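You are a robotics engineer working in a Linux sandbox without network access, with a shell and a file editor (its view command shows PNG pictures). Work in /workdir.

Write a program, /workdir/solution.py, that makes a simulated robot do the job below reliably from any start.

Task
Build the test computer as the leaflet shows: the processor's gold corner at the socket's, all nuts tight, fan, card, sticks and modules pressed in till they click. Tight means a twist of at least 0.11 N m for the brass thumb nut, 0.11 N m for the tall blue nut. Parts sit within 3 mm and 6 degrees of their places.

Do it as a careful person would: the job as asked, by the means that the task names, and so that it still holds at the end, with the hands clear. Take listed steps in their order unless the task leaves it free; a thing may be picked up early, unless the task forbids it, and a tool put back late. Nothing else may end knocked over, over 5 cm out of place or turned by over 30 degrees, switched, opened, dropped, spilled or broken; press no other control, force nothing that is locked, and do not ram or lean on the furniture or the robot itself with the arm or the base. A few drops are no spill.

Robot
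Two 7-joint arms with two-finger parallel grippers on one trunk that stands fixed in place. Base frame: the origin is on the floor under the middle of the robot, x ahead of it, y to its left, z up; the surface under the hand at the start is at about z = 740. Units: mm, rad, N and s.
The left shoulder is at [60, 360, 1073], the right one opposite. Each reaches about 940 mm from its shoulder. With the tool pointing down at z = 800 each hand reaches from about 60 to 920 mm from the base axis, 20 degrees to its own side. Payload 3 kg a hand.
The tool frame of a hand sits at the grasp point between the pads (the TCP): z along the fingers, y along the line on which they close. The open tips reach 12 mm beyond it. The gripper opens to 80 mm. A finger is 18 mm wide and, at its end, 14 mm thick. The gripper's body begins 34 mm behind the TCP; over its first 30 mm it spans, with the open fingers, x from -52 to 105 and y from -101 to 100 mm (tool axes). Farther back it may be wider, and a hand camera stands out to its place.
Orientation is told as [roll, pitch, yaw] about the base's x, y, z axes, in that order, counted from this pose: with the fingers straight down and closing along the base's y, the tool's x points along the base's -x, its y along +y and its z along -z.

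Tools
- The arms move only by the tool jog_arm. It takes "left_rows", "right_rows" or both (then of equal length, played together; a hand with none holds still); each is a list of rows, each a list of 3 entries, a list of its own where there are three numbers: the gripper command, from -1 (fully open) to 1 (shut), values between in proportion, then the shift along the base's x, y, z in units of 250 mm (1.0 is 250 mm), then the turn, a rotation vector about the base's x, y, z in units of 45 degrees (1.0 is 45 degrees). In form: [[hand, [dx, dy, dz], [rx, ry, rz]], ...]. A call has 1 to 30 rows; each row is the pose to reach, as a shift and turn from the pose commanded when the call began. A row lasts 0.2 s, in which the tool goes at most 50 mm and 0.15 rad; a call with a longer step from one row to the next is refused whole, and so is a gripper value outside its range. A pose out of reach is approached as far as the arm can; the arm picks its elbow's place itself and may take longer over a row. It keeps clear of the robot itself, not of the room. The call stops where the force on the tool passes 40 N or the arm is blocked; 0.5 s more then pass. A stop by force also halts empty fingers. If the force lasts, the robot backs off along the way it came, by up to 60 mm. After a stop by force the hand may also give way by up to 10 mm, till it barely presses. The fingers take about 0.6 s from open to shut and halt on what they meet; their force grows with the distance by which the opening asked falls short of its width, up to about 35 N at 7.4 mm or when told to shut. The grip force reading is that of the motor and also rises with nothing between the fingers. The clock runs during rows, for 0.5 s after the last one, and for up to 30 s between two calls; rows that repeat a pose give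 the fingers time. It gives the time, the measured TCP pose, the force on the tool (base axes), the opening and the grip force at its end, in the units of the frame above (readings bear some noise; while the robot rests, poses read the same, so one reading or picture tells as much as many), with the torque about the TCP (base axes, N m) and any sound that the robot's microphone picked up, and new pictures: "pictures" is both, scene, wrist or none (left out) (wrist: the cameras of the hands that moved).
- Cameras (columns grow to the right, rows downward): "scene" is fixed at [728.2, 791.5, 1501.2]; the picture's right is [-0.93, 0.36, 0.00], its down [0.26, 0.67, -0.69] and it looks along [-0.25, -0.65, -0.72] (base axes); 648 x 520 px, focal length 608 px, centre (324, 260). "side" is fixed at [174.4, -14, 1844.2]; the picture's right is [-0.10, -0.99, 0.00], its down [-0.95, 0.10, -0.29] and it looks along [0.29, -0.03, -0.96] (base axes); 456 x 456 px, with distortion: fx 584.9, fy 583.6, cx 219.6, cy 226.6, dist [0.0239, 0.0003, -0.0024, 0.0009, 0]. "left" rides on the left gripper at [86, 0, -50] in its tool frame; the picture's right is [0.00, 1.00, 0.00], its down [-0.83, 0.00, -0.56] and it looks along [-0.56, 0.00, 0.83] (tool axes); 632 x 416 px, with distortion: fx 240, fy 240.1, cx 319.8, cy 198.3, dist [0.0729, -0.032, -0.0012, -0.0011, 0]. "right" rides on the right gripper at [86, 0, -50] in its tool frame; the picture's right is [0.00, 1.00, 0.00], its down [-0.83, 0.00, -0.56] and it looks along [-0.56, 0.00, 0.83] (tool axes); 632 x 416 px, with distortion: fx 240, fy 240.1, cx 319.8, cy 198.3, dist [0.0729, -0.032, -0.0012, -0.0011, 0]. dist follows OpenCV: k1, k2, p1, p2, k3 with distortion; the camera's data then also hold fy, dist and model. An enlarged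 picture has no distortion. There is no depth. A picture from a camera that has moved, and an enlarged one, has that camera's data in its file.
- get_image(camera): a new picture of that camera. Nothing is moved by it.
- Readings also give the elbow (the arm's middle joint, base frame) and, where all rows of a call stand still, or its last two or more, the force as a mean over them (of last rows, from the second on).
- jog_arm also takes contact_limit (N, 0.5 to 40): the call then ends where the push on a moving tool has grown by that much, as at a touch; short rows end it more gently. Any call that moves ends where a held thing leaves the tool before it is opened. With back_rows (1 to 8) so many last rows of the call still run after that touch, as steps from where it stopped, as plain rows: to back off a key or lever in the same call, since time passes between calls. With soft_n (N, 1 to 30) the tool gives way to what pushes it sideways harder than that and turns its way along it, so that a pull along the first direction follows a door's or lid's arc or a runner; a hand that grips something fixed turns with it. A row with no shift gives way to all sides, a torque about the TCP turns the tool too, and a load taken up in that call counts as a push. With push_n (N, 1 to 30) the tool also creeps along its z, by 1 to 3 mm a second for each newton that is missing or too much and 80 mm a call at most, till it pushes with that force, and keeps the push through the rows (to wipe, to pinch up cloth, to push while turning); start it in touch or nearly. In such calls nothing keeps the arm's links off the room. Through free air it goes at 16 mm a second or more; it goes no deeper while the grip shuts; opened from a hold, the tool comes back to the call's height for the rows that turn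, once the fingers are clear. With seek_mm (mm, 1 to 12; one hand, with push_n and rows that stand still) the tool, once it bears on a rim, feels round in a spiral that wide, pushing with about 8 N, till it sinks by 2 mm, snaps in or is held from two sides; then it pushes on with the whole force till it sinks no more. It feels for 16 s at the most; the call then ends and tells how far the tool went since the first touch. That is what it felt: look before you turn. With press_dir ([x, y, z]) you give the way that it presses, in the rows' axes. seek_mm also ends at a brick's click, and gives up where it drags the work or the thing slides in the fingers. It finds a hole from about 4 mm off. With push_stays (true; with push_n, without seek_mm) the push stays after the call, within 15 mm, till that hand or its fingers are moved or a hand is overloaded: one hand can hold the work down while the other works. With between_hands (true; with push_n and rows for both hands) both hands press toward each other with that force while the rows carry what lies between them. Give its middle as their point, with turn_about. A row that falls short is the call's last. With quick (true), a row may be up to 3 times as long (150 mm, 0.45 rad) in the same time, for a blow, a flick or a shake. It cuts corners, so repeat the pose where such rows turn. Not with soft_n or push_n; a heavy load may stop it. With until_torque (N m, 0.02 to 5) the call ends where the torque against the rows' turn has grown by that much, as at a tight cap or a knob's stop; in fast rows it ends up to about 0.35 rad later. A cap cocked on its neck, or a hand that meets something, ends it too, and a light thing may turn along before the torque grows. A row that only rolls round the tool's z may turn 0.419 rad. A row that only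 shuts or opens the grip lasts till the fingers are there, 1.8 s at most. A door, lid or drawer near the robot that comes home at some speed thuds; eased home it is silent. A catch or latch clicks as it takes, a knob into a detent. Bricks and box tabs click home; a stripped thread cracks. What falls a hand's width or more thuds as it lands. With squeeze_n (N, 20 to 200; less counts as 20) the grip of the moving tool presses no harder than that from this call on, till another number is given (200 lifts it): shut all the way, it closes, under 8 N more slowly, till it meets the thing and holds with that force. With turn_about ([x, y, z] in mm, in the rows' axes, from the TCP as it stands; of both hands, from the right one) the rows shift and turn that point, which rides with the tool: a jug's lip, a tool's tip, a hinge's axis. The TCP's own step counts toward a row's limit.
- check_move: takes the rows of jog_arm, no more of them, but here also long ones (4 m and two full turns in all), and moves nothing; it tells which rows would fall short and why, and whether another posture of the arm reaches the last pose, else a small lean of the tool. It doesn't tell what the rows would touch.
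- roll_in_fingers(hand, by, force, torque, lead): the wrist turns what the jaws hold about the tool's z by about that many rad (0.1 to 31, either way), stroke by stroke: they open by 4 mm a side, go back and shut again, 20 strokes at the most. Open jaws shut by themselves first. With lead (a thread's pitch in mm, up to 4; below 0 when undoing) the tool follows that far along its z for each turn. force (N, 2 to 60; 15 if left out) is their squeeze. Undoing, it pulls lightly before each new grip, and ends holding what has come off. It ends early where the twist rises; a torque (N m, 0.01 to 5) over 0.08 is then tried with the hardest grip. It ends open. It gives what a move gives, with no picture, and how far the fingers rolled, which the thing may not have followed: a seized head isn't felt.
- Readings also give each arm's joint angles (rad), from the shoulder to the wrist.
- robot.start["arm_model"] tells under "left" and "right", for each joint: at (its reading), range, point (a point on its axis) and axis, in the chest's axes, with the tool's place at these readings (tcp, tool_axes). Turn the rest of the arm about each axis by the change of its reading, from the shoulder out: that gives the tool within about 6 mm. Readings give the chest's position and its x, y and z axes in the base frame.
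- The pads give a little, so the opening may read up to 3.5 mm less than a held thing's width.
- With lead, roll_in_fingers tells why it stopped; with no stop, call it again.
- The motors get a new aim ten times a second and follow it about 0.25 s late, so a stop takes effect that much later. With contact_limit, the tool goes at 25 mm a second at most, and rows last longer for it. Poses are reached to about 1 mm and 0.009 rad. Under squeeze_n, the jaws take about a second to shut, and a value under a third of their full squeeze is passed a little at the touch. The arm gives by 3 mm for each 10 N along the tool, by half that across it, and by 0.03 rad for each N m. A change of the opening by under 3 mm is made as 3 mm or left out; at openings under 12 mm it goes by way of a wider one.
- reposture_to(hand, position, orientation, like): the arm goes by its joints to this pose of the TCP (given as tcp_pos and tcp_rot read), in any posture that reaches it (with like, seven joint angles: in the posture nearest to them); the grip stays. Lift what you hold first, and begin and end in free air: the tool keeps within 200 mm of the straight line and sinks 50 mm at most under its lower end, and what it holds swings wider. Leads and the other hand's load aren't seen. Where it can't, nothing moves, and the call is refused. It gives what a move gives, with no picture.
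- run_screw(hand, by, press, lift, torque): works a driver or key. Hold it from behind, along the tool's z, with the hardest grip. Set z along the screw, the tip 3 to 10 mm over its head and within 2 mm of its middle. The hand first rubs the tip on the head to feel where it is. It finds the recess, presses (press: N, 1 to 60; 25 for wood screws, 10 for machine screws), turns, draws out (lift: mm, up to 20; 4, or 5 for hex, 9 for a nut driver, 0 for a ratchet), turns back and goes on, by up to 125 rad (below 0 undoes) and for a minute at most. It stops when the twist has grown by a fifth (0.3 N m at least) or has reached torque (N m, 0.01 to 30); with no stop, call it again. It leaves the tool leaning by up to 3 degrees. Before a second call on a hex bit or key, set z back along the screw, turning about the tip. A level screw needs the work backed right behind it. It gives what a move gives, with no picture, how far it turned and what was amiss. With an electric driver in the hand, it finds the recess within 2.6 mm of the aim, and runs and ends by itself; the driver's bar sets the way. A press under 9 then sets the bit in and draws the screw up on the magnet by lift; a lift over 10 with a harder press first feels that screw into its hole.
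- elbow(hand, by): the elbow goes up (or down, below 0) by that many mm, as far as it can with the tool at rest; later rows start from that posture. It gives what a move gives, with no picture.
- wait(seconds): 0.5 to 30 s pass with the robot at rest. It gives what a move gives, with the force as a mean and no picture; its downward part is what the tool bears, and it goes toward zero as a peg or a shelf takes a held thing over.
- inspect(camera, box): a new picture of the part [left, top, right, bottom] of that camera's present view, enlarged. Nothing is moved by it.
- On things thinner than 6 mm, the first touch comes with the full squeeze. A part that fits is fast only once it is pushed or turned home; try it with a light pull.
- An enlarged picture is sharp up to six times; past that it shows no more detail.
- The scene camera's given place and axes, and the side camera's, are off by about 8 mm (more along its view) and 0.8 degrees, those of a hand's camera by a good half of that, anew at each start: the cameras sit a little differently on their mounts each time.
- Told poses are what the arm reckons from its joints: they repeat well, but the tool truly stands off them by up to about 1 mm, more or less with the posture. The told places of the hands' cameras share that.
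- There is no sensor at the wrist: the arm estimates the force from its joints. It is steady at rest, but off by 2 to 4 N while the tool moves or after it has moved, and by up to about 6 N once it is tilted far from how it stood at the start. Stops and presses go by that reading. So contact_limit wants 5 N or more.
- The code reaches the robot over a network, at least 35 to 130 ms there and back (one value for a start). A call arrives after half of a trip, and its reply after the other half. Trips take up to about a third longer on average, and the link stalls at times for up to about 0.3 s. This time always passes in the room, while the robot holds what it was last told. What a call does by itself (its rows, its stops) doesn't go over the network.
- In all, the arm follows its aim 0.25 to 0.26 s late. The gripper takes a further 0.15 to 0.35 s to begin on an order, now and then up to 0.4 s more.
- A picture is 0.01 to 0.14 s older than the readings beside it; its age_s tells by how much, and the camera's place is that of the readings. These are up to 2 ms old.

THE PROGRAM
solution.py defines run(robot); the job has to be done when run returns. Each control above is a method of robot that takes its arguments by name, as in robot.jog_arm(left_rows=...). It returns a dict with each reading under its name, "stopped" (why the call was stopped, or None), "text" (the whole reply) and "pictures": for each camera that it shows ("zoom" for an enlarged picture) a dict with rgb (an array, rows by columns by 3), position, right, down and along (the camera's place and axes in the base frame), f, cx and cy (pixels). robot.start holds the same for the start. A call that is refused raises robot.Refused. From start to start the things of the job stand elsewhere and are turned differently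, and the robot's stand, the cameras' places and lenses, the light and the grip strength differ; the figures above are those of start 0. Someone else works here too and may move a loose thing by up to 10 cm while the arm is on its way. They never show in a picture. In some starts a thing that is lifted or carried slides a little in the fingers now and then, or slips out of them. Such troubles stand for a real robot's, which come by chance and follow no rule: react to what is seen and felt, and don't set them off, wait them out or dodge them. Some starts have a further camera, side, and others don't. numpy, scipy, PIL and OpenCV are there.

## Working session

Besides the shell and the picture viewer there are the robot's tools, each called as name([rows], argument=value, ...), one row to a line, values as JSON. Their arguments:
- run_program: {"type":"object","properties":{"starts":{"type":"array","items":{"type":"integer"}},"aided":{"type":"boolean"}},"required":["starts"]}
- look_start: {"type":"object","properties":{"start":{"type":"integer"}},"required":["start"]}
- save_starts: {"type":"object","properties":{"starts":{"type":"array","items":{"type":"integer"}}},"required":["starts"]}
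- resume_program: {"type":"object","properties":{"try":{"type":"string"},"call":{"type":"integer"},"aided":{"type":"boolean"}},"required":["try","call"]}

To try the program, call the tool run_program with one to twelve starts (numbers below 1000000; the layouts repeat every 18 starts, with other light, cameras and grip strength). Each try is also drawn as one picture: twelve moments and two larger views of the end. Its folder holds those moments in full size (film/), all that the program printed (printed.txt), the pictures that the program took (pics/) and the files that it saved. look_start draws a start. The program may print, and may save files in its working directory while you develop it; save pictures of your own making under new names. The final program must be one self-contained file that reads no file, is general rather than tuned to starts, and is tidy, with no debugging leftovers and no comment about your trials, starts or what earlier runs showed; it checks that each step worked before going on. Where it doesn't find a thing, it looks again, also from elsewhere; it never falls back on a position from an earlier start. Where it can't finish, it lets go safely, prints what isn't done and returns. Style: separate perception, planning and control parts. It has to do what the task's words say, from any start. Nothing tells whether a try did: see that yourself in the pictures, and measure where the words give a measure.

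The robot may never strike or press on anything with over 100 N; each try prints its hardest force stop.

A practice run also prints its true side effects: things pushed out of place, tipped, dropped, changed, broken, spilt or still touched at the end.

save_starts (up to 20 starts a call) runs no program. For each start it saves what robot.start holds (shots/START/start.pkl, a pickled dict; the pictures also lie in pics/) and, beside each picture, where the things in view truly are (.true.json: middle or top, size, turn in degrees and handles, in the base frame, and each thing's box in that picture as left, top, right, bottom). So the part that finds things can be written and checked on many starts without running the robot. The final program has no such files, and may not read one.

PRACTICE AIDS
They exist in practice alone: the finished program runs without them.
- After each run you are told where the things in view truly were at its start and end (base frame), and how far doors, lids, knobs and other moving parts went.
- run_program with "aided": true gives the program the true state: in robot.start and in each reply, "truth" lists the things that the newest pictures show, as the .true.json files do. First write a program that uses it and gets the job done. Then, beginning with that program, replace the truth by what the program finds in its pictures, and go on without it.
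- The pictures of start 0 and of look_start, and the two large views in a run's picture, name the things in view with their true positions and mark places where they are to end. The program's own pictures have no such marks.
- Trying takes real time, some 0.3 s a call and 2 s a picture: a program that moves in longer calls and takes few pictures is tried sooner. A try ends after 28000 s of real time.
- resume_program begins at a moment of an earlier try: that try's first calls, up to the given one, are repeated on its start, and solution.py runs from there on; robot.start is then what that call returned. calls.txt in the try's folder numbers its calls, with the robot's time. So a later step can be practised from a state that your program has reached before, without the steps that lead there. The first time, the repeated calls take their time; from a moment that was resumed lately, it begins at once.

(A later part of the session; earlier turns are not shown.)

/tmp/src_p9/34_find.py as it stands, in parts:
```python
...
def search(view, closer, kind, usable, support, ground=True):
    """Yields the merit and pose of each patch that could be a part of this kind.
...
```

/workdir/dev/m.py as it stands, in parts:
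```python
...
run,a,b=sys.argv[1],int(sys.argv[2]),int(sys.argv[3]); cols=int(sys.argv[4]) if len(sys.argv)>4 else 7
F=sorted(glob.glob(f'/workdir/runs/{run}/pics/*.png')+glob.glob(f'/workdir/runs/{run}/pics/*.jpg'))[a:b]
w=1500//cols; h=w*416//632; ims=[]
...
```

```bash
cd /workdir; cat dev/hook.py; cat dev/lib.py; cat dev/eU.py | head -60; cat dev/pl.sh; grep -n "" runs/050_start276/calls.txt | sed -n '1p'; ls runs/050_start276/pics | wc -l; ls runs/050_start276/pics | grep png | tr '\n' ' ' | tail -c 3000
```

```text
# ---- development hooks (not part of the final program) ----
import pickle as _pk, os as _os, time as _time, sys as _sys, json as _json
np.set_printoptions(precision=2,suppress=True,linewidth=200)
cv2.setNumThreads(1)
_LOG=open('log.txt','a',buffering=1); _N=[0,0]; _os.makedirs('views',exist_ok=True); _T0=_time.time()
def dbg(*a): print(' '.join(' '.join(map(str,(f'[{_N[1]}]',*a))).split()),file=_LOG)
def six(T): return np.r_[T[:3,3],Rotation.from_matrix(T[:3,:3]).as_rotvec(degrees=True)]
def tl(T): return f'({T[0,3]:.0f},{T[1,3]:.0f},{T[2,3]:.0f} y{heading(T[:3,1])-90:.0f} p{np.degrees(np.arcsin(np.clip(T[2,0],-1,1))):.0f})'
_call=Link.call; _S=['left']; _G={}
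def _logged(self,control,**kw):
    try: r=_call(self,control,**kw)
    except Trouble as e: dbg('REFUSED',e); raise
    _N[1]+=1; _G['link']=self
    if control not in('inspect','wait'):
        side=kw.get('hand') or ('left' if 'left_rows' in kw else 'right' if 'right_rows' in kw else _S[0]); _S[0]=side
        o={k:v for k,v in kw.items() if not k.endswith('rows') and k not in('pictures','hand','press_dir')}
        rows=kw.get(side+'_rows')
        extra=[l for l in r['text'].split('\n') if l.strip() and 'joints allow' not in l and not l.startswith(('time_s','left_','right_','chest','truth'))]
        if side+'_tcp_pos' in r:
            x=' | '.join(extra)
            for u,w in(('the force on the tool changed by as much as was asked','TOUCH'),("; the commanded pose now lies on the row's line, as far along as the tool got",''),('; the commanded pose is now the measured one',''),(' (left hand)',''),(' (right hand)',''),('stopped in ',''),('tool went since the first touch','went'),('it sank and bears again, or is held from two sides','SANK/HELD')): x=x.replace(u,w)
            f=lambda v,n=1:' '.join(f'{t:.{n}f}' for t in v)
            print(f'[{_N[1]}]',side[0],'' if rows else control,f'{len(rows)}r g{40*(1-rows[-1][0]):.0f}' if rows else '',' '.join(f'{k[:7]}={v}' for k,v in o.items()),'>',f(r[side+'_tcp_pos']),'|',f(np.degrees(r[side+'_tcp_rot'])),'| F',f(r[side+'_ft_force'],0),'T',f(r[side+'_wrist_torque'],2),'w',r[side+'_grip_width'],'E',f(r[side+'_elbow'][1:],0),x[:400],file=_LOG)
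    return r
Link.call=_logged
_snap=Hand.snap
def _kept(self,points=None):
    p=_snap(self,points); _N[0]+=1
    f=_sys._getframe(2); tag=f.f_code.co_name
    if tag.startswith('<') or tag=='view': tag=f.f_back.f_code.co_name
    d={k:p[k] for k in('f','cx','cy','position','right','down','along')}
    sc=_G.get('scene')
    d.update(png=cv2.imencode('.jpg',p['rgb'],[1,97,cv2.IMWRITE_JPEG_SAMPLING_FACTOR,cv2.IMWRITE_JPEG_SAMPLING_FACTOR_444])[1],cam=self.side,pose=self.pose,mount=self.mount,balance=self.balance,w=self.width,tag=tag,call=_N[1],truth=self.link.readings.get('truth'),state=sc and _state(sc))
    _pk.dump(d,open(f'views/{_N[0]:03d}.pkl','wb'))
    return p
Hand.snap=_kept
_PL=[FRAME_PLACE]+[p for ps in STEPS for p in ps]
def _state(sc): return dict(tray=sc.tray,leaflet=_G['leaflet'],seen=np.packbits(sc.seen),flags=[(t.doubtful,t.askew) for t in sc.things],upset=[k.name for k in sc.upset],things=[(t.kind.name,t.pose,_PL.index(t.place) if t.place else None,t.done) for t in sc.things])
def _restore(d):
    sc=Scene(d['tray'],d.get('leaflet',d['tray']@BEHIND_FRAME)); sc.seen=np.unpackbits(d['seen'])[:len(sc.seen)]>0
    for n,pose,pl,done in d['things']:
        t=Thing(next(k for k in KINDS if k.name==n),pose); t.place=None if pl is None else _PL[pl]; t.done=done; sc.things.append(t)
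    for t,f in zip(sc.things,d.get('flags',[])): t.doubtful,t.askew=f
    sc.upset={k for k in KINDS if k.name in d.get('upset',[])}
    return sc
def _wrap(owner,name,after,before=None):
    get=(lambda:owner[name]) if isinstance(owner,dict) else (lambda:getattr(owner,name)); f=get()
    def g(*a,**k):
        b=before(*a,**k) if before else None
        r=f(*a,**k); after(r,b,*a,**k); return r
    owner.__setitem__(name,g) if isinstance(owner,dict) else setattr(owner,name,g)
_g=globals(); _nop=lambda *a,**k:None
_wrap(Scene,'__init__',lambda r,b,s,tray,lf:(_G.update(scene=s,leaflet=lf),dbg('tray',six(tray),'leaflet',six(inverse(tray@BEHIND_FRAME)@lf))))
_wrap(Hand,'calibrate',lambda r,b,h:dbg('calib',h.side,round(r,2),six(inverse(CAMERA_MOUNT)@h.mount),h.balance))
_wrap(_g,'identify',lambda r,b,v,kind,*a:dbg('id',f'v{_N[0]}',kind.name,round(r[0],2),r[1][:3,3].round(1),'yaw',round(heading(r[1][:3,1])-90),'tilt',round(angle_between(r[1][:3,2],UP))))
_wrap(_g,'judge',lambda r,b,*a:_G.update(merit=r[0]))
_wrap(_g,'fit_shape',lambda r,b,*a,**k:_G.update(score=r[1]))
_wrap(_g,'find_again',lambda r,b,h,sc,t:dbg('again',f'v{_N[0]}',t.kind.name,r,round(_G['merit'],2),'d',(t.pose-b)[:3,3].round(1),turn_between(b,t.pose).round(1)),lambda h,sc,t:t.pose)
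_wrap(_g,'measure_build',lambda r,b,h,sc,*a:dbg('build',f'v{_N[0]}',r,round(_G['score'],2),six(sc.base.pose),'d',(sc.base.pose-b)[:2,3]),lambda h,sc,*a:sc.base.pose)
_wrap(_g,'measure_seated',lambda r,b,h,sc,t,*a:dbg('seated',f'v{_N[0]}',t.kind.name,round(r[0],2),six(inverse(min(alike(t.kind,sc.pose_of(t.place)),key=lambda p:length(turn_between(p,r[1]))))@r[1]).round(1)))
_wrap(Sighting,'__init__',lambda r,b,s,h,k,g,*a:dbg('sight',f'v{_N[0]}',k.name,round(s.score,2),six(s.pose@inverse(g)).round(1)))
_wrap(Load,'update',lambda r,b,s,*a:r>0.01 and dbg('slid',round(r,1)))
_wrap(Handling,'height',lambda r,b,s,load,goal:dbg('height',load.thing.kind.name,round(r,1),'xy',((load.hand.pose@load.pose)-goal)[:2,3].round(1)))
_wrap(_g,'identify_askew',lambda r,b,v,kind,*a:dbg('askew',f'v{_N[0]}',kind.name,round(r[0],2),six(r[1]).round(1)))
_wrap(_g,'resolve',lambda r,b,v,sc,t:dbg('resolve',t.kind.name,r,'ASKEW' if t.askew else 'flat',t.middle.round(1),'tilt',round(angle_between(t.pose[:3,2],UP)),'true',[(q['centre'],q['tilt']) for q in _G['link'].readings.get('truth') or [] if length(q['centre']-t.middle)<20]))
_wrap(Turning,'stands',lambda r,b,*a:dbg('proof',r))
_wrap(_g,'find_build',lambda r,b,h,sc:dbg('find_build',r,six(sc.base.pose)))
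_wrap(Setting,'sweep',lambda r,b,*a:dbg('sweep',round(r.cost,1),r.side,r.hold and r.hold.tool[2,3],r.first and round(r.first),r.last and round(r.last)))
def _tr(s,t): dbg('TRANSFER DRAG ASIDE',t.thing.kind.name,t.pick.side,round(t.cost,1),tl(t.pick.tool),'->',tl(t.put.tool)) if t.hold is None else dbg('TRANSFER',t.thing.kind.name,t.pick.side,round(t.cost,1),tl(t.pick.tool),'->',tl(t.put.tool),'PLACE' if t.place else 'ASIDE','ROUGH'*t.hold.pinch.rough,'HANDOVER'*bool(t.handover),t.hold.tool[:3,3].round(1))
_wrap(Handling,'carry_out',_nop,_tr)
def _adv(job,places):
    dbg('==',places[0].kind.name,len(places),f"sim {job.handling.link.readings['time_s']:.0f} real {_time.time()-_T0:.0f} cpu {_time.process_time():.0f}")
    _pk.dump(dict(scene=_state(job.scene),hands={s:(h.mount,h.balance,h.opening,h.aim) for s,h in job.hands.items()},busy=job.planner.busy_side,leads=[(l.kind.name,l.spot,l.count) for l in job.scene.leads],
      start={k:v for k,v in job.handling.link.robot.start.items() if k in('arm_model','chest position')},lens={s:h.lens for s,h in job.hands.items()} if not _os.path.exists('states') else None),
      open((_os.makedirs('states',exist_ok=True) or 'states')+f'/{_N[1]:04d}.pkl','wb'))
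_wrap(Job,'advance',_nop,_adv)
_wrap(Job,'recover',_nop,lambda j,t:dbg('TROUBLE',t))
_CFG=_json.load(open('/workdir/dev/cfg.json')); _run=run
def run(robot):
    if not _CFG.get('try'):
        if _CFG.get('stop'): STEPS[_CFG['stop']-1:]=[]
        _run(robot)
        if 'scene' in _G: _pk.dump(_state(_G['scene']),open('end.pkl','wb'))
        dbg('END',f"sim {_G['link'].readings['time_s']:.0f} real {_time.time()-_T0:.0f} cpu {_time.process_time():.0f}"); return
    import glob
    folder=glob.glob(f"/workdir/runs/{_CFG['try']}")[0]; files=sorted(glob.glob(folder+'/states/*.pkl'))
    first=_pk.load(open(files[0],'rb')); d=_pk.load(open(f"{folder}/states/{_CFG['call']:04d}.pkl",'rb'))
    robot.start={**first['start'],**robot.start,'pictures':first['lens']}
    link=Link(robot); hands={s:Hand(link,s) for s in('left','right')}
    for s,h in hands.items(): h.mount,h.balance,h.opening,h.aim=d['hands'][s]
    job=Job(link,hands,_restore(d['scene'])); job.planner.busy_side=d['busy']; job.scene.leads=[Lead(next(k for k in KINDS if k.name==n),p,c) for n,p,c in d.get('leads',[])]
    if _CFG.get('stop'): STEPS[_CFG['stop']-1:]=[]
    try:
        for places in STEPS: job.take_step(places)
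    except Trouble as e: print('Stopped',e)
    job.finish()
import glob,pickle,sys,time
for _f in sorted(glob.glob('/workdir/src/*.py')): exec(compile(open(_f).read(),_f,'exec'))
np.set_printoptions(precision=2,suppress=True,linewidth=200)
def load(run): return pickle.load(open(glob.glob(f'/workdir/runs/{run}')[0]+'/log.pkl','rb'))
def told(p):
    M=np.array([p['right'],p['down'],p['along']]).T; u,s,v=np.linalg.svd(M); T=np.eye(4); T[:3,:3]=u@v; T[:3,3]=p['position']; return T
def tcp(p):
    T=np.eye(4); T[:3,:3]=p['R']; T[:3,3]=p['tcp']; return T
NOM=np.eye(4); NOM[:3,:3]=np.array([[0,1,0],[-np.cos(np.radians(34)),0,-np.sin(np.radians(34))],[-np.sin(np.radians(34)),0,np.cos(np.radians(34))]]).T; NOM[:3,3]=86,0,-50
def six(T): return np.r_[T[:3,3],Rotation.from_matrix(T[:3,:3]).as_rotvec(degrees=True)]
def overlay(view,items,scale=1,gamma=0.7,crop=None):
    im=(255*(np.clip(view.rgb,0,255)/255)**gamma).astype(np.uint8)[...,::-1].copy()
    im=cv2.resize(im,None,fx=scale,fy=scale,interpolation=cv2.INTER_CUBIC)
    for solids,pose in items:
        P,N,t,o=edge_points(solids,pose,view,900)
        for q,k in zip(view.project(carry(pose,P)),t):
            q=(q+0.5)*scale-0.5
            im[int(round(q[1])),int(round(q[0]))]=(0,0,255) if k else (255,0,255)
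            if scale>1.4: cv2.circle(im,(int(q[0]*16),int(q[1]*16)),10,(0,0,255) if k else (255,0,255),-1,cv2.LINE_AA,4)
    if crop: im=im[int(crop[1]*scale):int(crop[3]*scale),int(crop[0]*scale):int(crop[2]*scale)]
    return im
def sheet(ims,cols,name='/workdir/v/a.png',labels=None):
    h=max(i.shape[0] for i in ims); w=max(i.shape[1] for i in ims); rows=(len(ims)+cols-1)//cols
    o=np.zeros((rows*h,cols*w,3),np.uint8)
    for k,i in enumerate(ims):
        i=i.copy()
        if labels: cv2.putText(i,str(labels[k]),(3,14),0,0.5,(0,255,255),1)
        o[(k//cols)*h:(k//cols)*h+i.shape[0],(k%cols)*w:(k%cols)*w+i.shape[1]]=i
    cv2.imwrite(name,o)
def ray(view,uv):
    f=(np.array(uv,float)-view.centre)/view.focal
    return view.camera[:3,:3]@np.r_[f,1]
def onplane(view,uv,axis,val,pose=np.eye(4)):
    B=inverse(pose); e=carry(B,view.eye); r=B[:3,:3]@ray(view,uv)
    return e+r*(val-e[axis])/r[axis]
def measure(make,par,sets,free,its=5,reach=(1.5,1.0,0.7,0.5,0.5,0.5,0.5,0.5),prior=1.0,verbose=True):
    """make(par,extra)->solids; sets: list of dict(views=[(view,extra)],pose,doubt). Joint fit of dimensions and poses."""
    par=dict(par); p0=dict(par); nf=len(free)
    for it in range(its):
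        H=np.eye(nf)*prior; b=np.array([p0[k]-par[k] for k in free],float)*prior; keep=[]; errs=[]; cache={}
        for S in sets:
            basis=np.diag(np.array(S['doubt'],float))[np.array(S['doubt'])>0]
            Js,Ks,es,ws=[],[],[],[]
            for v,x in S['views']:
                if x not in cache: cache[x]=(make(par,x),[make({**par,k:par[k]+0.01},x) for k in free])
                sol,alts=cache[x]
                ev=Evidence(sol,S['pose'],v,reach[it]*3,700)
                if len(ev.points)<5: continue
                e,s=ev.nearest(S['pose'],max(reach[it]*ev.scale*0.6,0.8))
                K=np.zeros((len(e),nf))
                for o in set(ev.owner):
                    m=ev.owner==o; P=ev.points[m]; a=sol[o].starts; d=sol[o].ends-a
                    t=np.clip(np.einsum('pek,ek->pe',P[:,None]-a,d)/np.maximum((d*d).sum(1),1e-9),0,1)
                    i=np.linalg.norm(a+t[...,None]*d-P[:,None],axis=2).argmin(1); t=t[np.arange(len(P)),i]
                    for k,alt in enumerate(alts):
                        Q=alt[o].starts[i]+(alt[o].ends-alt[o].starts)[i]*t[:,None]
                        K[m,k]=np.sum((v.project(carry(S['pose'],Q))-ev.pixels[m])*ev.normals[m],1)/0.01
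                Js.append(ev.rates(S['pose'],basis) if len(basis) else np.zeros((len(e),0))); Ks.append(K); es.append(e)
                ws.append(s/(1+(e/max(reach[it]*ev.scale*0.5,0.8))**2)**2)
                errs.append(e[s>0.4])
            J,K,e,w=np.vstack(Js),np.vstack(Ks),np.concatenate(es),np.concatenate(ws)
            A=np.linalg.inv(J.T@(J*w[:,None])+np.eye(len(basis))*1.0); B=J.T@(K*w[:,None]); c=J.T@(w*e)
            H+=K.T@(K*w[:,None])-B.T@A@B; b+=K.T@(w*e)-B.T@A@c; keep.append((S,basis,A,B,c))
        d=np.linalg.solve(H,b) if nf else np.zeros(0)
        for k,x in zip(free,d): par[k]+=x
        for S,basis,A,B,c in keep:
            if len(basis): S['pose']=nudged(S['pose'],(A@(c-B@d))@basis)
    sd=np.sqrt(np.diag(np.linalg.inv(H))) if nf else []
    if verbose: print('rms',round(1.48*np.median(abs(np.concatenate(errs))),2),' '.join(f'{k}={par[k]:.2f}'+('?' if s>0.3 else '') for k,s in zip(free,sd)))
    return par
def ba_mount(t,r):
    T=NOM@turn(*r); T[:3,3]+=t; return T
BA={4:((4.68,4.73,-4.21),(0.44,-0.68,0.06)),22:((-8.24,-1.07,1.8),(0.24,-0.48,0.27)),9:((-1.23,4.23,0.98),(-0.58,-0.48,0.42))}
def getview(run,n):
    d=pickle.load(open(glob.glob(f'/workdir/runs/{run}')[0]+f'/views/{n:03d}.pkl','rb')); d['rgb']=cv2.imdecode(d['png'],1)
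    v=View(d,d['pose']@d['mount'],d['balance'],[(finger_solids(d['w'])+HAND_BODY[:1],d['pose'])]); v.d=d; return v
def allviews(run,tag=None):
    n=len(glob.glob(glob.glob(f'/workdir/runs/{run}')[0]+'/views/*.pkl')); V=[getview(run,i+1) for i in range(n)]
    return [v for v in V if tag is None or v.d['tag']==tag]
def show(v,scale=1,gamma=0.7): return overlay(v,[],scale,gamma)
def tri(pairs):
    A=np.zeros((3,3));b=np.zeros(3)
    for v,uv in pairs:
        r=unit(ray(v,uv)); M=np.eye(3)-np.outer(r,r); A+=M; b+=M@v.eye
    return np.linalg.solve(A,b)
def ortho(v,pose,xs,ys,z,S,gamma=0.6,grid=10):
    X,Y=np.meshgrid(np.arange(xs[1],xs[0],-1/S),np.arange(ys[1],ys[0],-1/S),indexing='ij')
    im=read(v.rgb,v.project(carry(pose,np.stack([X,Y,np.full_like(X,z)],-1))))
    im=(255*(np.clip(im,0,255)/255)**gamma).astype('u1')[...,::-1].copy()
    if grid:
        for x in range(int(np.ceil(xs[0]/grid))*grid,int(xs[1])+1,grid):
            r=int(round((xs[1]-x)*S)); cv2.line(im,(0,r),(8,r),(0,0,255)); cv2.putText(im,str(x),(9,r+4),0,0.35,(0,0,255))
            for y in range(int(np.ceil(ys[0]/grid))*grid,int(ys[1])+1,grid): cv2.circle(im,(int(round((ys[1]-y)*S)),r),1,(0,0,255),-1)
        for y in range(int(np.ceil(ys[0]/grid))*grid,int(ys[1])+1,grid):
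            c=int(round((ys[1]-y)*S)); cv2.putText(im,str(y),(c-10,12),0,0.35,(0,0,255))
    return im
def old005(i):
    p=load('005_start0')[i]; m=MOUNT0[p['cam']]; v=View(p,tcp(p)@m,(.98,.98,1.045),[(finger_solids(80)+HAND_BODY[:1],tcp(p))]); return v
MOUNT0={'left':getview('010*',7).d['mount'],'right':getview('010*',24).d['mount']}
import re
def kind_of(n): return next(k for k in KINDS+[TRAY] if k.name.startswith(n))
_PL=[FRAME_PLACE]+[p for ps in STEPS for p in ps]
def restore(d):
    sc=Scene(d['tray'],d.get('leaflet',d['tray']@BEHIND_FRAME)); sc.seen=np.unpackbits(d['seen'])[:len(sc.seen)]>0
    for n,pose,pl,done in d['things']:
        t=Thing(kind_of(n),pose); t.place=None if pl is None else _PL[pl]; t.done=done; sc.things.append(t)
    for t,f in zip(sc.things,d.get('flags',[])): t.doubtful,t.askew=f
    sc.upset={k for k in KINDS if k.name in d.get('upset',[])}
    return sc
def ids(run):
    out=[]
    for l in open(glob.glob(f'/workdir/runs/{run}')[0]+'/log.txt'):
        m=re.match(r'\[\d+\] id v(\d+) (.*?) ([\d.-]+) \[(.*)\] yaw (\S+) tilt (\d+)',l)
        if m: out.append((int(m[1]),kind_of(m[2]),float(m[3]),np.array(m[4].split(),float)))
    return out
def reid(run,n):
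    _,kind,m0,pos=next(e for e in ids(run) if e[0]==n); v=getview(run,n)
    if not v.d['state']: return v,kind,*identify(v,kind,v.project(pos),unblocked(v),lambda *a:TABLE)
    sc=restore(v.d['state']); vb=v.behind(sc.blockers())
    px=(np.array(v.rgb.shape[1::-1])-1)/2 if kind.radius<100 and v.inside(v.project(pos),60) and length(v.project(pos)-[316,208])<90 else v.project(pos+(0,0,8))
    m,pose=identify(vb,kind,px,sc.unexplained(vb,kind.tints)&unblocked(v),sc.support); return vb,kind,m,pose
def idsheet(items,cols=3,scale=0.66):
    ims=[];lab=[]
    for run,n in items:
        v,k,m,pose=reid(run,n); ims.append(cv2.resize(overlay(v,[(k.solids,pose)]),None,fx=scale,fy=scale,interpolation=cv2.INTER_AREA) if scale<1 else overlay(v,[(k.solids,pose)],scale)); lab.append(f'{run[-2:]} v{n} {k.name[:6]} {m:.2f} c{colour_score(v,k,pose):.2f}')
    sheet(ims,cols,labels=lab)
def wire(v,items,scale=1,col=(0,0,255)):
    im=show(v,scale)
    for solids,pose in items:
        eye=carry(inverse(pose),v.eye)
        for s in solids:
            if s.show=='none': continue
            a,b,_=s.edges_from(eye)
            for p,q in zip(a,b):
                P=carry(pose,np.linspace(p,q,20)); P=P[(P-v.eye)@v.camera[:3,2]>5]
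                if len(P)>1: cv2.polylines(im,[np.clip(((v.project(P)+.5)*scale-.5)*16,-1e6,1e6).astype(np.int32)],False,col,1,cv2.LINE_AA,4)
    return im
def tl(T): return f'({T[0,3]:.0f},{T[1,3]:.0f},{T[2,3]:.0f} y{heading(T[:3,1])-90:.0f} p{np.degrees(np.arcsin(np.clip(T[2,0],-1,1))):.0f})'
def state(run,call):
    folder=glob.glob(f'/workdir/runs/{run}')[0]; files=sorted(glob.glob(folder+'/states/*.pkl')); first=pickle.load(open(files[0],'rb'))
    d=pickle.load(open([f for f in files if int(f[-8:-4])<=call][-1],'rb')); sc=restore(d['scene'])
    for t in sc.things: t.pose=t.pose.copy(); t.pose[:3,:3]=Rotation.from_matrix(t.pose[:3,:3]).as_matrix()
    P=Planner(sc,{k:Arm(first['start'],k) for k in('left','right')}); P.busy_side=d['busy']; return sc,P
def trs(t): return f'DRAG {t.pick.side} {t.cost:.1f} {tl(t.pick.tool)} -> {tl(t.put.tool)}' if t.thing and t.hold is None else f'{t.thing.kind.name} {t.pick.side} {t.cost:.1f} {tl(t.pick.tool)} c{t.pick.cost:.1f} -> {tl(t.put.tool)} c{t.put.cost:.1f} {"PLACE" if t.place else "ASIDE"}{" ROUGH"*t.hold.pinch.rough}{" HANDOVER"*bool(t.handover)} {t.hold.tool[:3,3].round(1)}' if t.thing else 'none'

def _audit(r,b,job,places):
    link,scene,H=job.handling.link,job.scene,job.handling
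    def near(t): return min(link.readings['truth'],key=lambda q:length(np.array(q['centre'])-t.middle))
    if places[0].kind is BLUE_NUT and not _CFG.get("try"):
        out=[]
        for nut in [t for t in scene.things if t.place and t.place.fixing=='screw']:
            H.look_at(nut.middle,200).view(nut.middle+15*STAR); a=near(nut)
            try: H.screw_home(nut)
            except Trouble as e: print('audit trouble',e)
            q=near(nut); out.append(f"{q['name'][:5]} z{a['centre'][2]:.0f} {wrap(q['yaw']-a['yaw']):+.0f}")
        print('AUDIT nuts:','; '.join(out))
    if places[0].kind is YELLOW:
        out=[]
        for t in [t for t in scene.things if t.place and t.place.fixing=='press']:
            H.look_at(t.middle,220).view(t.middle+15*STAR); q=near(t)
            out.append(f"{q['name'][:6]} {(np.array(q['centre'])-t.middle)[:2].round(1)} z{q['centre'][2]:.0f} yaw{q['yaw']:.0f} tilt{q['tilt']}")
        print('AUDIT parts:','; '.join(out))
_wrap(Job,'take_step',_audit)
#!/bin/bash
sed -e 's/ T [-0-9. ]* w / w /' -e 's/ E [-0-9]* [0-9]* / /' -e 's/stops so far[^|]*//' /workdir/runs/$1/log.txt | grep -E "TROUBLE|height|seek|contact=6|slid|push_n|snap" | cut -c1-200
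1:1 1.6 s jog_arm
714
214_zoom.png 1215_zoom.png 1218_zoom.png 121_zoom.png 1223_zoom.png 1226_zoom.png 122_zoom.png 1230_zoom.png 1233_zoom.png 1236_zoom.png 1239_zoom.png 1242_zoom.png 1245_zoom.png 129_zoom.png 133_zoom.png 138_zoom.png 143_zoom.png 144_zoom.png 145_zoom.png 152_zoom.png 156_zoom.png 161_zoom.png 166_zoom.png 167_zoom.png 168_zoom.png 174_zoom.png 179_zoom.png 183_zoom.png 188_zoom.png 194_zoom.png 197_zoom.png 203_zoom.png 207_zoom.png 212_zoom.png 216_zoom.png 217_zoom.png 218_zoom.png 225_zoom.png 228_zoom.png 229_zoom.png 230_zoom.png 279_zoom.png 280_zoom.png 281_zoom.png 286_zoom.png 291_zoom.png 295_zoom.png 296_zoom.png 297_zoom.png 303_zoom.png 307_zoom.png 308_zoom.png 309_zoom.png 345_zoom.png 346_zoom.png 347_zoom.png 351_zoom.png 356_zoom.png 360_zoom.png 361_zoom.png 362_zoom.png 368_zoom.png 374_zoom.png 375_zoom.png 376_zoom.png 411_zoom.png 412_zoom.png 413_zoom.png 417_zoom.png 422_zoom.png 426_zoom.png 427_zoom.png 428_zoom.png 434_zoom.png 437_zoom.png 438_zoom.png 439_zoom.png 477_zoom.png 478_zoom.png 479_zoom.png 482_zoom.png 487_zoom.png 491_zoom.png 492_zoom.png 493_zoom.png 500_zoom.png 503_zoom.png 508_zoom.png 512_zoom.png 513_zoom.png 514_zoom.png 520_zoom.png 525_zoom.png 530_zoom.png 534_zoom.png 535_zoom.png 536_zoom.png 542_zoom.png 545_zoom.png 546_zoom.png 547_zoom.png 582_zoom.png 583_zoom.png 584_zoom.png 588_zoom.png 593_zoom.png 597_zoom.png 598_zoom.png 599_zoom.png 606_zoom.png 609_zoom.png 610_zoom.png 611_zoom.png 645_zoom.png 646_zoom.png 647_zoom.png 650_zoom.png 655_zoom.png 659_zoom.png 660_zoom.png 661_zoom.png 671_zoom.png 674_zoom.png 675_zoom.png 682_zoom.png 685_zoom.png 690_zoom.png 694_zoom.png 695_zoom.png 696_zoom.png 704_zoom.png 707_zoom.png 708_zoom.png 715_zoom.png 718_zoom.png 723_zoom.png 727_zoom.png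 728_zoom.png 729_zoom.png 736_zoom.png 739_zoom.png 740_zoom.png 747_zoom.png 750_zoom.png 757_zoom.png 763_zoom.png 764_zoom.png 765_zoom.png 768_zoom.png 769_zoom.png 772_zoom.png 773_zoom.png 774_zoom.png 777_zoom.png 780_zoom.png 783_zoom.png 786_zoom.png 787_zoom.png 791_zoom.png 792_zoom.png 795_zoom.png 798_zoom.png 802_zoom.png 806_zoom.png 809_zoom.png 812_zoom.png 815_zoom.png 818_zoom.png 821_zoom.png 824_zoom.png 825_zoom.png 828_zoom.png 829_zoom.png 832_zoom.png 836_zoom.png 839_zoom.png 844_zoom.png 847_zoom.png 850_zoom.png 853_zoom.png 856_zoom.png 859_zoom.png 862_zoom.png 863_zoom.png 866_zoom.png 867_zoom.png 871_zoom.png 874_zoom.png 877_zoom.png 881_zoom.png 885_zoom.png 888_zoom.png 891_zoom.png 894_zoom.png 897_zoom.png 900_zoom.png 901_zoom.png 904_zoom.png 907_zoom.png 910_zoom.png 913_zoom.png 914_zoom.png 918_zoom.png 919_zoom.png 923_zoom.png 926_zoom.png 929_zoom.png 933_zoom.png 936_zoom.png 939_zoom.png 942_zoom.png 945_zoom.png 948_zoom.png 951_zoom.png 952_zoom.png 957_zoom.png 958_zoom.png 961_zoom.png 965_zoom.png 969_zoom.png 973_zoom.png 976_zoom.png 979_zoom.png 982_zoom.png 985_zoom.png 988_zoom.png 991_zoom.png 992_zoom.png 995_zoom.png 996_zoom.png 
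```

```bash
cd /workdir; cat > dev/sh.py <<'E'
import sys,glob,cv2,numpy as np,re
run,a,b=sys.argv[1],int(sys.argv[2]),int(sys.argv[3]); cols=int(sys.argv[4]) if len(sys.argv)>4 else 4; out=sys.argv[5] if len(sys.argv)>5 else 'a'
fs=sorted((int(re.search(r'/(\d+)_',f[f.index('pics'):])[1]),f) for f in glob.glob(f'/workdir/runs/{run}/pics/*.png'))
fs=[(n,f) for n,f in fs if a<=n<=b]
W=1600//cols; H=W*416//632
o=np.zeros((H*((len(fs)+cols-1)//cols),W*cols,3),np.uint8)
for k,(n,f) in enumerate(fs):
    im=cv2.imread(f); s=min(W/im.shape[1],H/im.shape[0]); im=cv2.resize(im,None,fx=s,fy=s,interpolation=cv2.INTER_AREA)[:H,:W]
    im=(255*(im/255)**0.75).astype('u1'); cv2.putText(im,str(n),(3,14),0,0.5,(0,255,255),1)
    o[k//cols*H:k//cols*H+im.shape[0],k%cols*W:k%cols*W+im.shape[1]]=im
cv2.imwrite(f'/workdir/v/{out}.png',o); print(len(fs))
E
python3 dev/sh.py 050_start272 580 670 5 a; python3 dev/sh.py 050_start276 750 800 4 b; sed -n 510,576p runs/050_start272/calls.txt | awk '{printf "%s:%s:%s ", $1,$2,$4}'; echo; sed -n 690,740p runs/050_start276/calls.txt | awk '{printf "%s:%s:%s ", $1,$2,$4}'
```

```text
28
19
510:1024.6:jog_arm 511:1026.7:jog_arm 512:1028.0:wait 513:1028.1:inspect 514:1029.7:jog_arm 515:1033.9:jog_arm 516:1035.1:wait 517:1035.2:inspect 518:1035.6:inspect 519:1036.0:inspect 520:1037.3:jog_arm 521:1039.8:jog_arm 522:1041.5:jog_arm 523:1043.5:jog_arm 524:1044.8:wait 525:1044.9:inspect 526:1056.1:jog_arm 527:1057.3:wait 528:1057.5:inspect 529:1058.8:jog_arm 530:1061.1:jog_arm 531:1062.9:jog_arm 532:1064.1:wait 533:1064.2:inspect 534:1065.8:jog_arm 535:1072.1:jog_arm 536:1073.7:jog_arm 537:1075.0:wait 538:1075.1:inspect 539:1075.5:inspect 540:1075.7:inspect 541:1077.0:jog_arm 542:1078.8:jog_arm 543:1080.4:jog_arm 544:1082.4:jog_arm 545:1083.7:wait 546:1083.8:inspect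 547:1084.1:inspect 548:1084.3:inspect 549:1084.5:inspect 550:1089.4:jog_arm 551:1090.7:wait 552:1090.8:inspect 553:1091.0:inspect 554:1091.3:inspect 555:1094.0:jog_arm 556:1097.4:jog_arm 557:1098.6:wait 558:1098.8:inspect 559:1101.7:jog_arm 560:1103.0:wait 561:1103.1:inspect 562:1106.4:jog_arm 563:1109.3:jog_arm 564:1110.5:wait 565:1110.7:inspect 566:1143.6:jog_arm 567:1148.1:jog_arm 568:1149.3:wait 569:1149.5:inspect 570:1150.8:jog_arm 571:1153.0:jog_arm 572:1154.7:jog_arm 573:1155.9:wait 574:1156.0:inspect 575:1157.6:jog_arm 576:1162.4:jog_arm 
690:1304.4:wait 691:1304.4:inspect 692:1306.8:jog_arm 693:1308.0:wait 694:1308.0:inspect 695:1309.4:jog_arm 696:1311.5:jog_arm 697:1313.1:jog_arm 698:1313.9:jog_arm 699:1315.1:wait 700:1315.1:inspect 701:1316.6:jog_arm 702:1317.8:jog_arm 703:1319.4:jog_arm 704:1321.3:jog_arm 705:1322.5:wait 706:1322.6:inspect 707:1323.0:inspect 708:1323.6:inspect 709:1326.5:jog_arm 710:1327.7:wait 711:1327.7:inspect 712:1327.8:inspect 713:1332.7:jog_arm 714:1333.9:wait 715:1333.9:inspect 716:1334.4:inspect 717:1335.1:inspect 718:1340.2:jog_arm 719:1341.4:wait 720:1341.4:inspect 721:1344.3:jog_arm 722:1345.5:wait 723:1345.5:inspect 724:1348.4:jog_arm 725:1349.5:wait 726:1349.6:inspect 727:1363.9:jog_arm 728:1365.0:wait 729:1365.1:inspect 730:1365.6:inspect 731:1368.9:jog_arm 732:1372.5:jog_arm 733:1373.6:wait 734:1373.7:inspect 735:1374.2:inspect 736:1376.7:jog_arm 737:1377.9:wait 738:1378.0:inspect 739:1380.1:jog_arm 740:1381.3:wait 
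```

```bash
cd /workdir; cat src/36_scene.py
```

```text
# ---------------------------------------------------------------------------
# Perception: what is where
# ---------------------------------------------------------------------------

# A spot to look at, as long as fewer parts of a kind are known than the count.
Lead = namedtuple('Lead', 'kind spot count')


class Thing:
    """One part. Once it is on the build it has a place, and once it is fast there it is done.

    A doubtful part may lean on something; looked at from several sides, it may turn out to be askew.
    highest is the most by which a nut was seen to stand above its seat.
    """

    def __init__(self, kind, pose, doubtful=False):
        self.kind, self.pose, self.doubtful, self.askew = kind, pose, doubtful, False
        self.place, self.done, self.misfits, self.highest = None, False, 0, 0.0

    @property
    def middle(self):
        return carry(self.pose, self.kind.middle)

    @property
    def fallen(self):
        return self.askew or self.pose[2, 2] < 0.9


def unblocked(view):
    """The pixels that the view's own hand and its load leave free."""
    return ~cover(view, [solid for solids, pose in view.blockers for solid in moved(solids, pose)], 2)


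class Scene:
    """The bench with its fixtures, the parts on it and which of its spots have been seen."""

    def __init__(self, tray, leaflet):
        self.tray, self.leaflet = tray, LEAFLET.moved(leaflet)
        self.print_on_leaflet = LEAFLET.moved(leaflet @ ABOVE_MARGIN)
        self.things = []
        self.leads, self.glimpses, self.upset = [], [], set()
        self.supports = moved([*TRAY.solids, PEDESTAL, *BOARD_REST], tray)
        self.screens = [self.leaflet] + moved(HOLDERS, tray)
        self.fixtures = self.supports + self.screens + moved(NEXT_BENCH, tray)
        self.corner = tray @ shift(BENCH_X[1], BENCH_Y[0])
        self.top = box(BENCH_X, BENCH_Y, (0, 40)).moved(tray)
        self.ground = box(BENCH_X + np.array([8, -8]), BENCH_Y + np.array([8, -8]), (0, 1)).moved(tray)
        spots = carry(tray, [(x, y, 8) for x in np.arange(BENCH_X[0] + 10, BENCH_X[1], 15)
                             for y in np.arange(BENCH_Y[0] + 10, BENCH_Y[1], 15)])
        self.spots = spots[self.leaflet.distance(spots) > 10]
        self.seen = np.zeros(len(self.spots), bool)

    def of(self, kind):
        return [thing for thing in self.things if thing.kind is kind]

    def loose(self, kind=None):
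        return [thing for thing in self.things if thing.place is None and kind in (None, thing.kind)]

    def expect(self, kind, spot):
        """Note that one more part of a kind should lie about this spot."""
        self.leads.append(Lead(kind, spot, len(self.of(kind)) + 1))

    def lose(self, thing):
        self.things.remove(thing)
        self.upset.add(thing.kind)
        self.expect(thing.kind, thing.middle)

    def at(self, place):
        return next((thing for thing in self.things if thing.place is place), None)

    @property
    def base(self):
        """The part that the others are put on: the frame, and later the mainboard."""
        return self.at(BOARD_PLACE) or self.at(FRAME_PLACE)

    def pose_of(self, place):
        return self.base.pose @ inverse(self.base.place.pose) @ place.pose

    def places_near(self, thing):
        """The empty places of a part's kind that lie about where the part is."""
        return [place for places in STEPS for place in places if place.kind is thing.kind and not self.at(place)
                and length(self.pose_of(place)[:2, 3] - thing.middle[:2]) < thing.kind.radius]

    def sits(self, place, pose):
        """Whether a part in this pose is on its stud or in its slot."""
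        off = inverse(self.pose_of(place)) @ pose
        skew = min(abs(wrap(heading(off[:, 0]) - yaw)) for yaw in place.kind.turns)
        return (length(off[:2, 3]) < 2.5 and -5 < off[2, 3] < (place.entry if place.fixing else 2.5)
                and angle_between(off[:3, 2], UP) < 5 and (skew < 5 or place.kind.round))

    def on_build(self, thing):
        """Whether a part lies over the ground plan of the build."""
        return BOARD.bodies[0].distance(carry(inverse(self.base.pose), thing.middle) * (1, 1, 0)) < 0

    def move_build(self, base_pose):
        change = base_pose @ inverse(self.base.pose)
        for thing in self.things:
            if thing.place is not None:
                thing.pose = change @ thing.pose

    def blockers(self, but=()):
        """What can hide something, as a View takes it."""
        return [(thing.kind.bodies, thing.pose) for thing in self.things if thing not in but] + [
            (self.screens, np.eye(4))]

    def support(self, place, kind):
        """The height on which a part of this kind would rest at a place."""
        if kind in (BOARD, FRAME):
            return TABLE + 10 * (kind is BOARD)
        solids = self.supports + [BOARD.bodies[0].moved(board.pose) for board in self.of(BOARD) if board.place]
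        return max([TABLE] + [solid.corners[:, 2].max() for solid in solids
                              if solid.distance(np.r_[place[:2], solid.middle[2]]) < 0])

    def settled(self, kind, pose):
        """The nearest pose in which a part rests flat on what is under it."""
        def tilt(rest):
            return abs(rest[2, 2] - pose[2, 2]) if kind.round else -rest[2, :3] @ pose[2, :3]

        rest = min(kind.rests + [kind.resting(turn(y=180))] * (kind in SQUAT), key=tilt)
        axis = int(np.argmin(np.abs(rest[2, :3]) + (0.3, 0.3, 0)))
        level = turn(z=heading(pose[:, axis]) - heading(rest[:, axis])) @ rest
        middle = carry(pose, kind.middle)
        return shift(*(middle - carry(level, kind.middle))[:2], self.support(middle, kind)) @ level

    def propped(self, kind, pose):
        """Whether a pose has a part lie partly inside a fixture, so that in truth it must lean on that."""
        skin = carry(pose, kind.skin)
        held = kind is BOARD or (kind in KEYED and pose[2, 2] > 0.9)
        return not held and any(solid.distance(skin).min() < -1.5 for solid in self.supports + self.screens)

    def covered(self, board_pose, margin=1):
        """The spots not yet seen where the mainboard may hide a part."""
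        local = carry(inverse(board_pose), self.spots) * (1, 1, 0)
        beside = BOARD_REST[0].moved(self.tray).distance(self.spots - 6 * UP) > 4
        return self.spots[~self.seen & beside & (BOARD.bodies[0].distance(local) < margin)]

    def traces(self, view, kind):
        """The spots where a kind was just glimpsed, or where a view shows its colours on no known part."""
        free = unblocked(view) & cover(view, [self.ground])
        pixels = [pixel for tint in kind.tints
                  for pixel, _ in blobs(view, kind, [tint], self.unexplained(view, [tint]) & free)]
        return [thing.middle for thing in self.glimpses if thing.kind is kind] + [
            view.on_level(pixel, self.support(view.on_level(pixel, TABLE + 25), kind) + 8) for pixel in pixels]

    def unexplained(self, view, tints, but=None):
        """The pixels on the bench where no known part accounts for one of these colours."""
        known = [solid.moved(thing.pose) for thing in self.things for solid in thing.kind.solids
                 if thing is not but and any(tint == solid.tint or tint not in HUES for tint in tints)]
        return (cover(view, [self.top]) & ~cover(view, [self.print_on_leaflet], 2)
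                & ~cover(view, known, 1.5 * view.focal / (view.eye[2] - TABLE) + 1))

    def in_sight(self, view, thing):
        """The share of a part that the view should show."""
        points = carry(thing.pose, thing.kind.skin[::max(1, len(thing.kind.skin) // 60)])
        others = view.behind(self.blockers([thing]))
        return np.mean(view.inside(view.project(points), 2) & ~others.hidden(points))

    def take_in(self, view, closer):
        """Forget the loose parts that a view no longer shows, and add those that it newly shows."""
        for thing in self.loose():
            if self.in_sight(view, thing) > 0.9 and colour_score(view, thing.kind, thing.pose) < 0.12:
                self.things.remove(thing)
        self.glimpses = []
        for kind in KINDS:
            self.add_found(view, closer, kind)
        self.seen |= self.shown(view, self.spots)

    def add_found(self, view, closer, kind):
        def usable(picture):
            return self.unexplained(picture, kind.tints) & ~cover(picture, moved(*view.blockers[0]), 2)

        candidates = search(view, lambda points: closer(points).behind(self.blockers()), kind, usable, self.support,
                            cover(view, [self.ground]))
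        while len(self.of(kind)) < kind.count:
            merit, pose = next(candidates, (None, None))
            if merit is None:
                break
            if merit > (THIN_FOUND if kind in KEYED else FOUND):
                doubtful = kind in self.upset or self.propped(kind, pose) or (kind in STUBBY and pose[2, 2] < 0.9)
                self.things.append(Thing(kind, pose, doubtful))
                self.things[-1].place = FRAME_PLACE if kind is FRAME else None
            elif merit > STILL_THERE:
                self.glimpses.append(Thing(kind, pose))

    def shown(self, view, points):
        """Which points a view shows, near enough to make out a small part."""
        depth = (points - view.eye) @ view.camera[:3, 2]
        steep = (view.eye[2] - points[:, 2]) > 0.68 * np.linalg.norm(points - view.eye, axis=1)
        clear = view.inside(view.project(points), 12) & steep & (depth < view.focal / 0.55)
        clear[clear] = ~view.behind(self.blockers()).hidden(points[clear], 4)
        return clear


def find_tray(view, closer):
    """The parts tray's pose, which tells where the bench's fixtures are; None if it is not shown."""
    found = search(view, closer, TRAY, unblocked, lambda place, kind: TABLE)
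    return next((pose for merit, pose in found if merit > FOUND), None)


def find_leaflet(views, tray):
    """The score and the pose of the leaflet's stand."""
    sights = [(view, [LEAFLET_SHEET]) for view in views]
    fits = [fit_shape(sights, tray @ BEHIND_FRAME @ shift(y=y), (12, 18, 0, 0, 0, 3)) for y in range(-120, 121, 24)]
    return max((fit[::-1] for fit in fits), key=leading)
```

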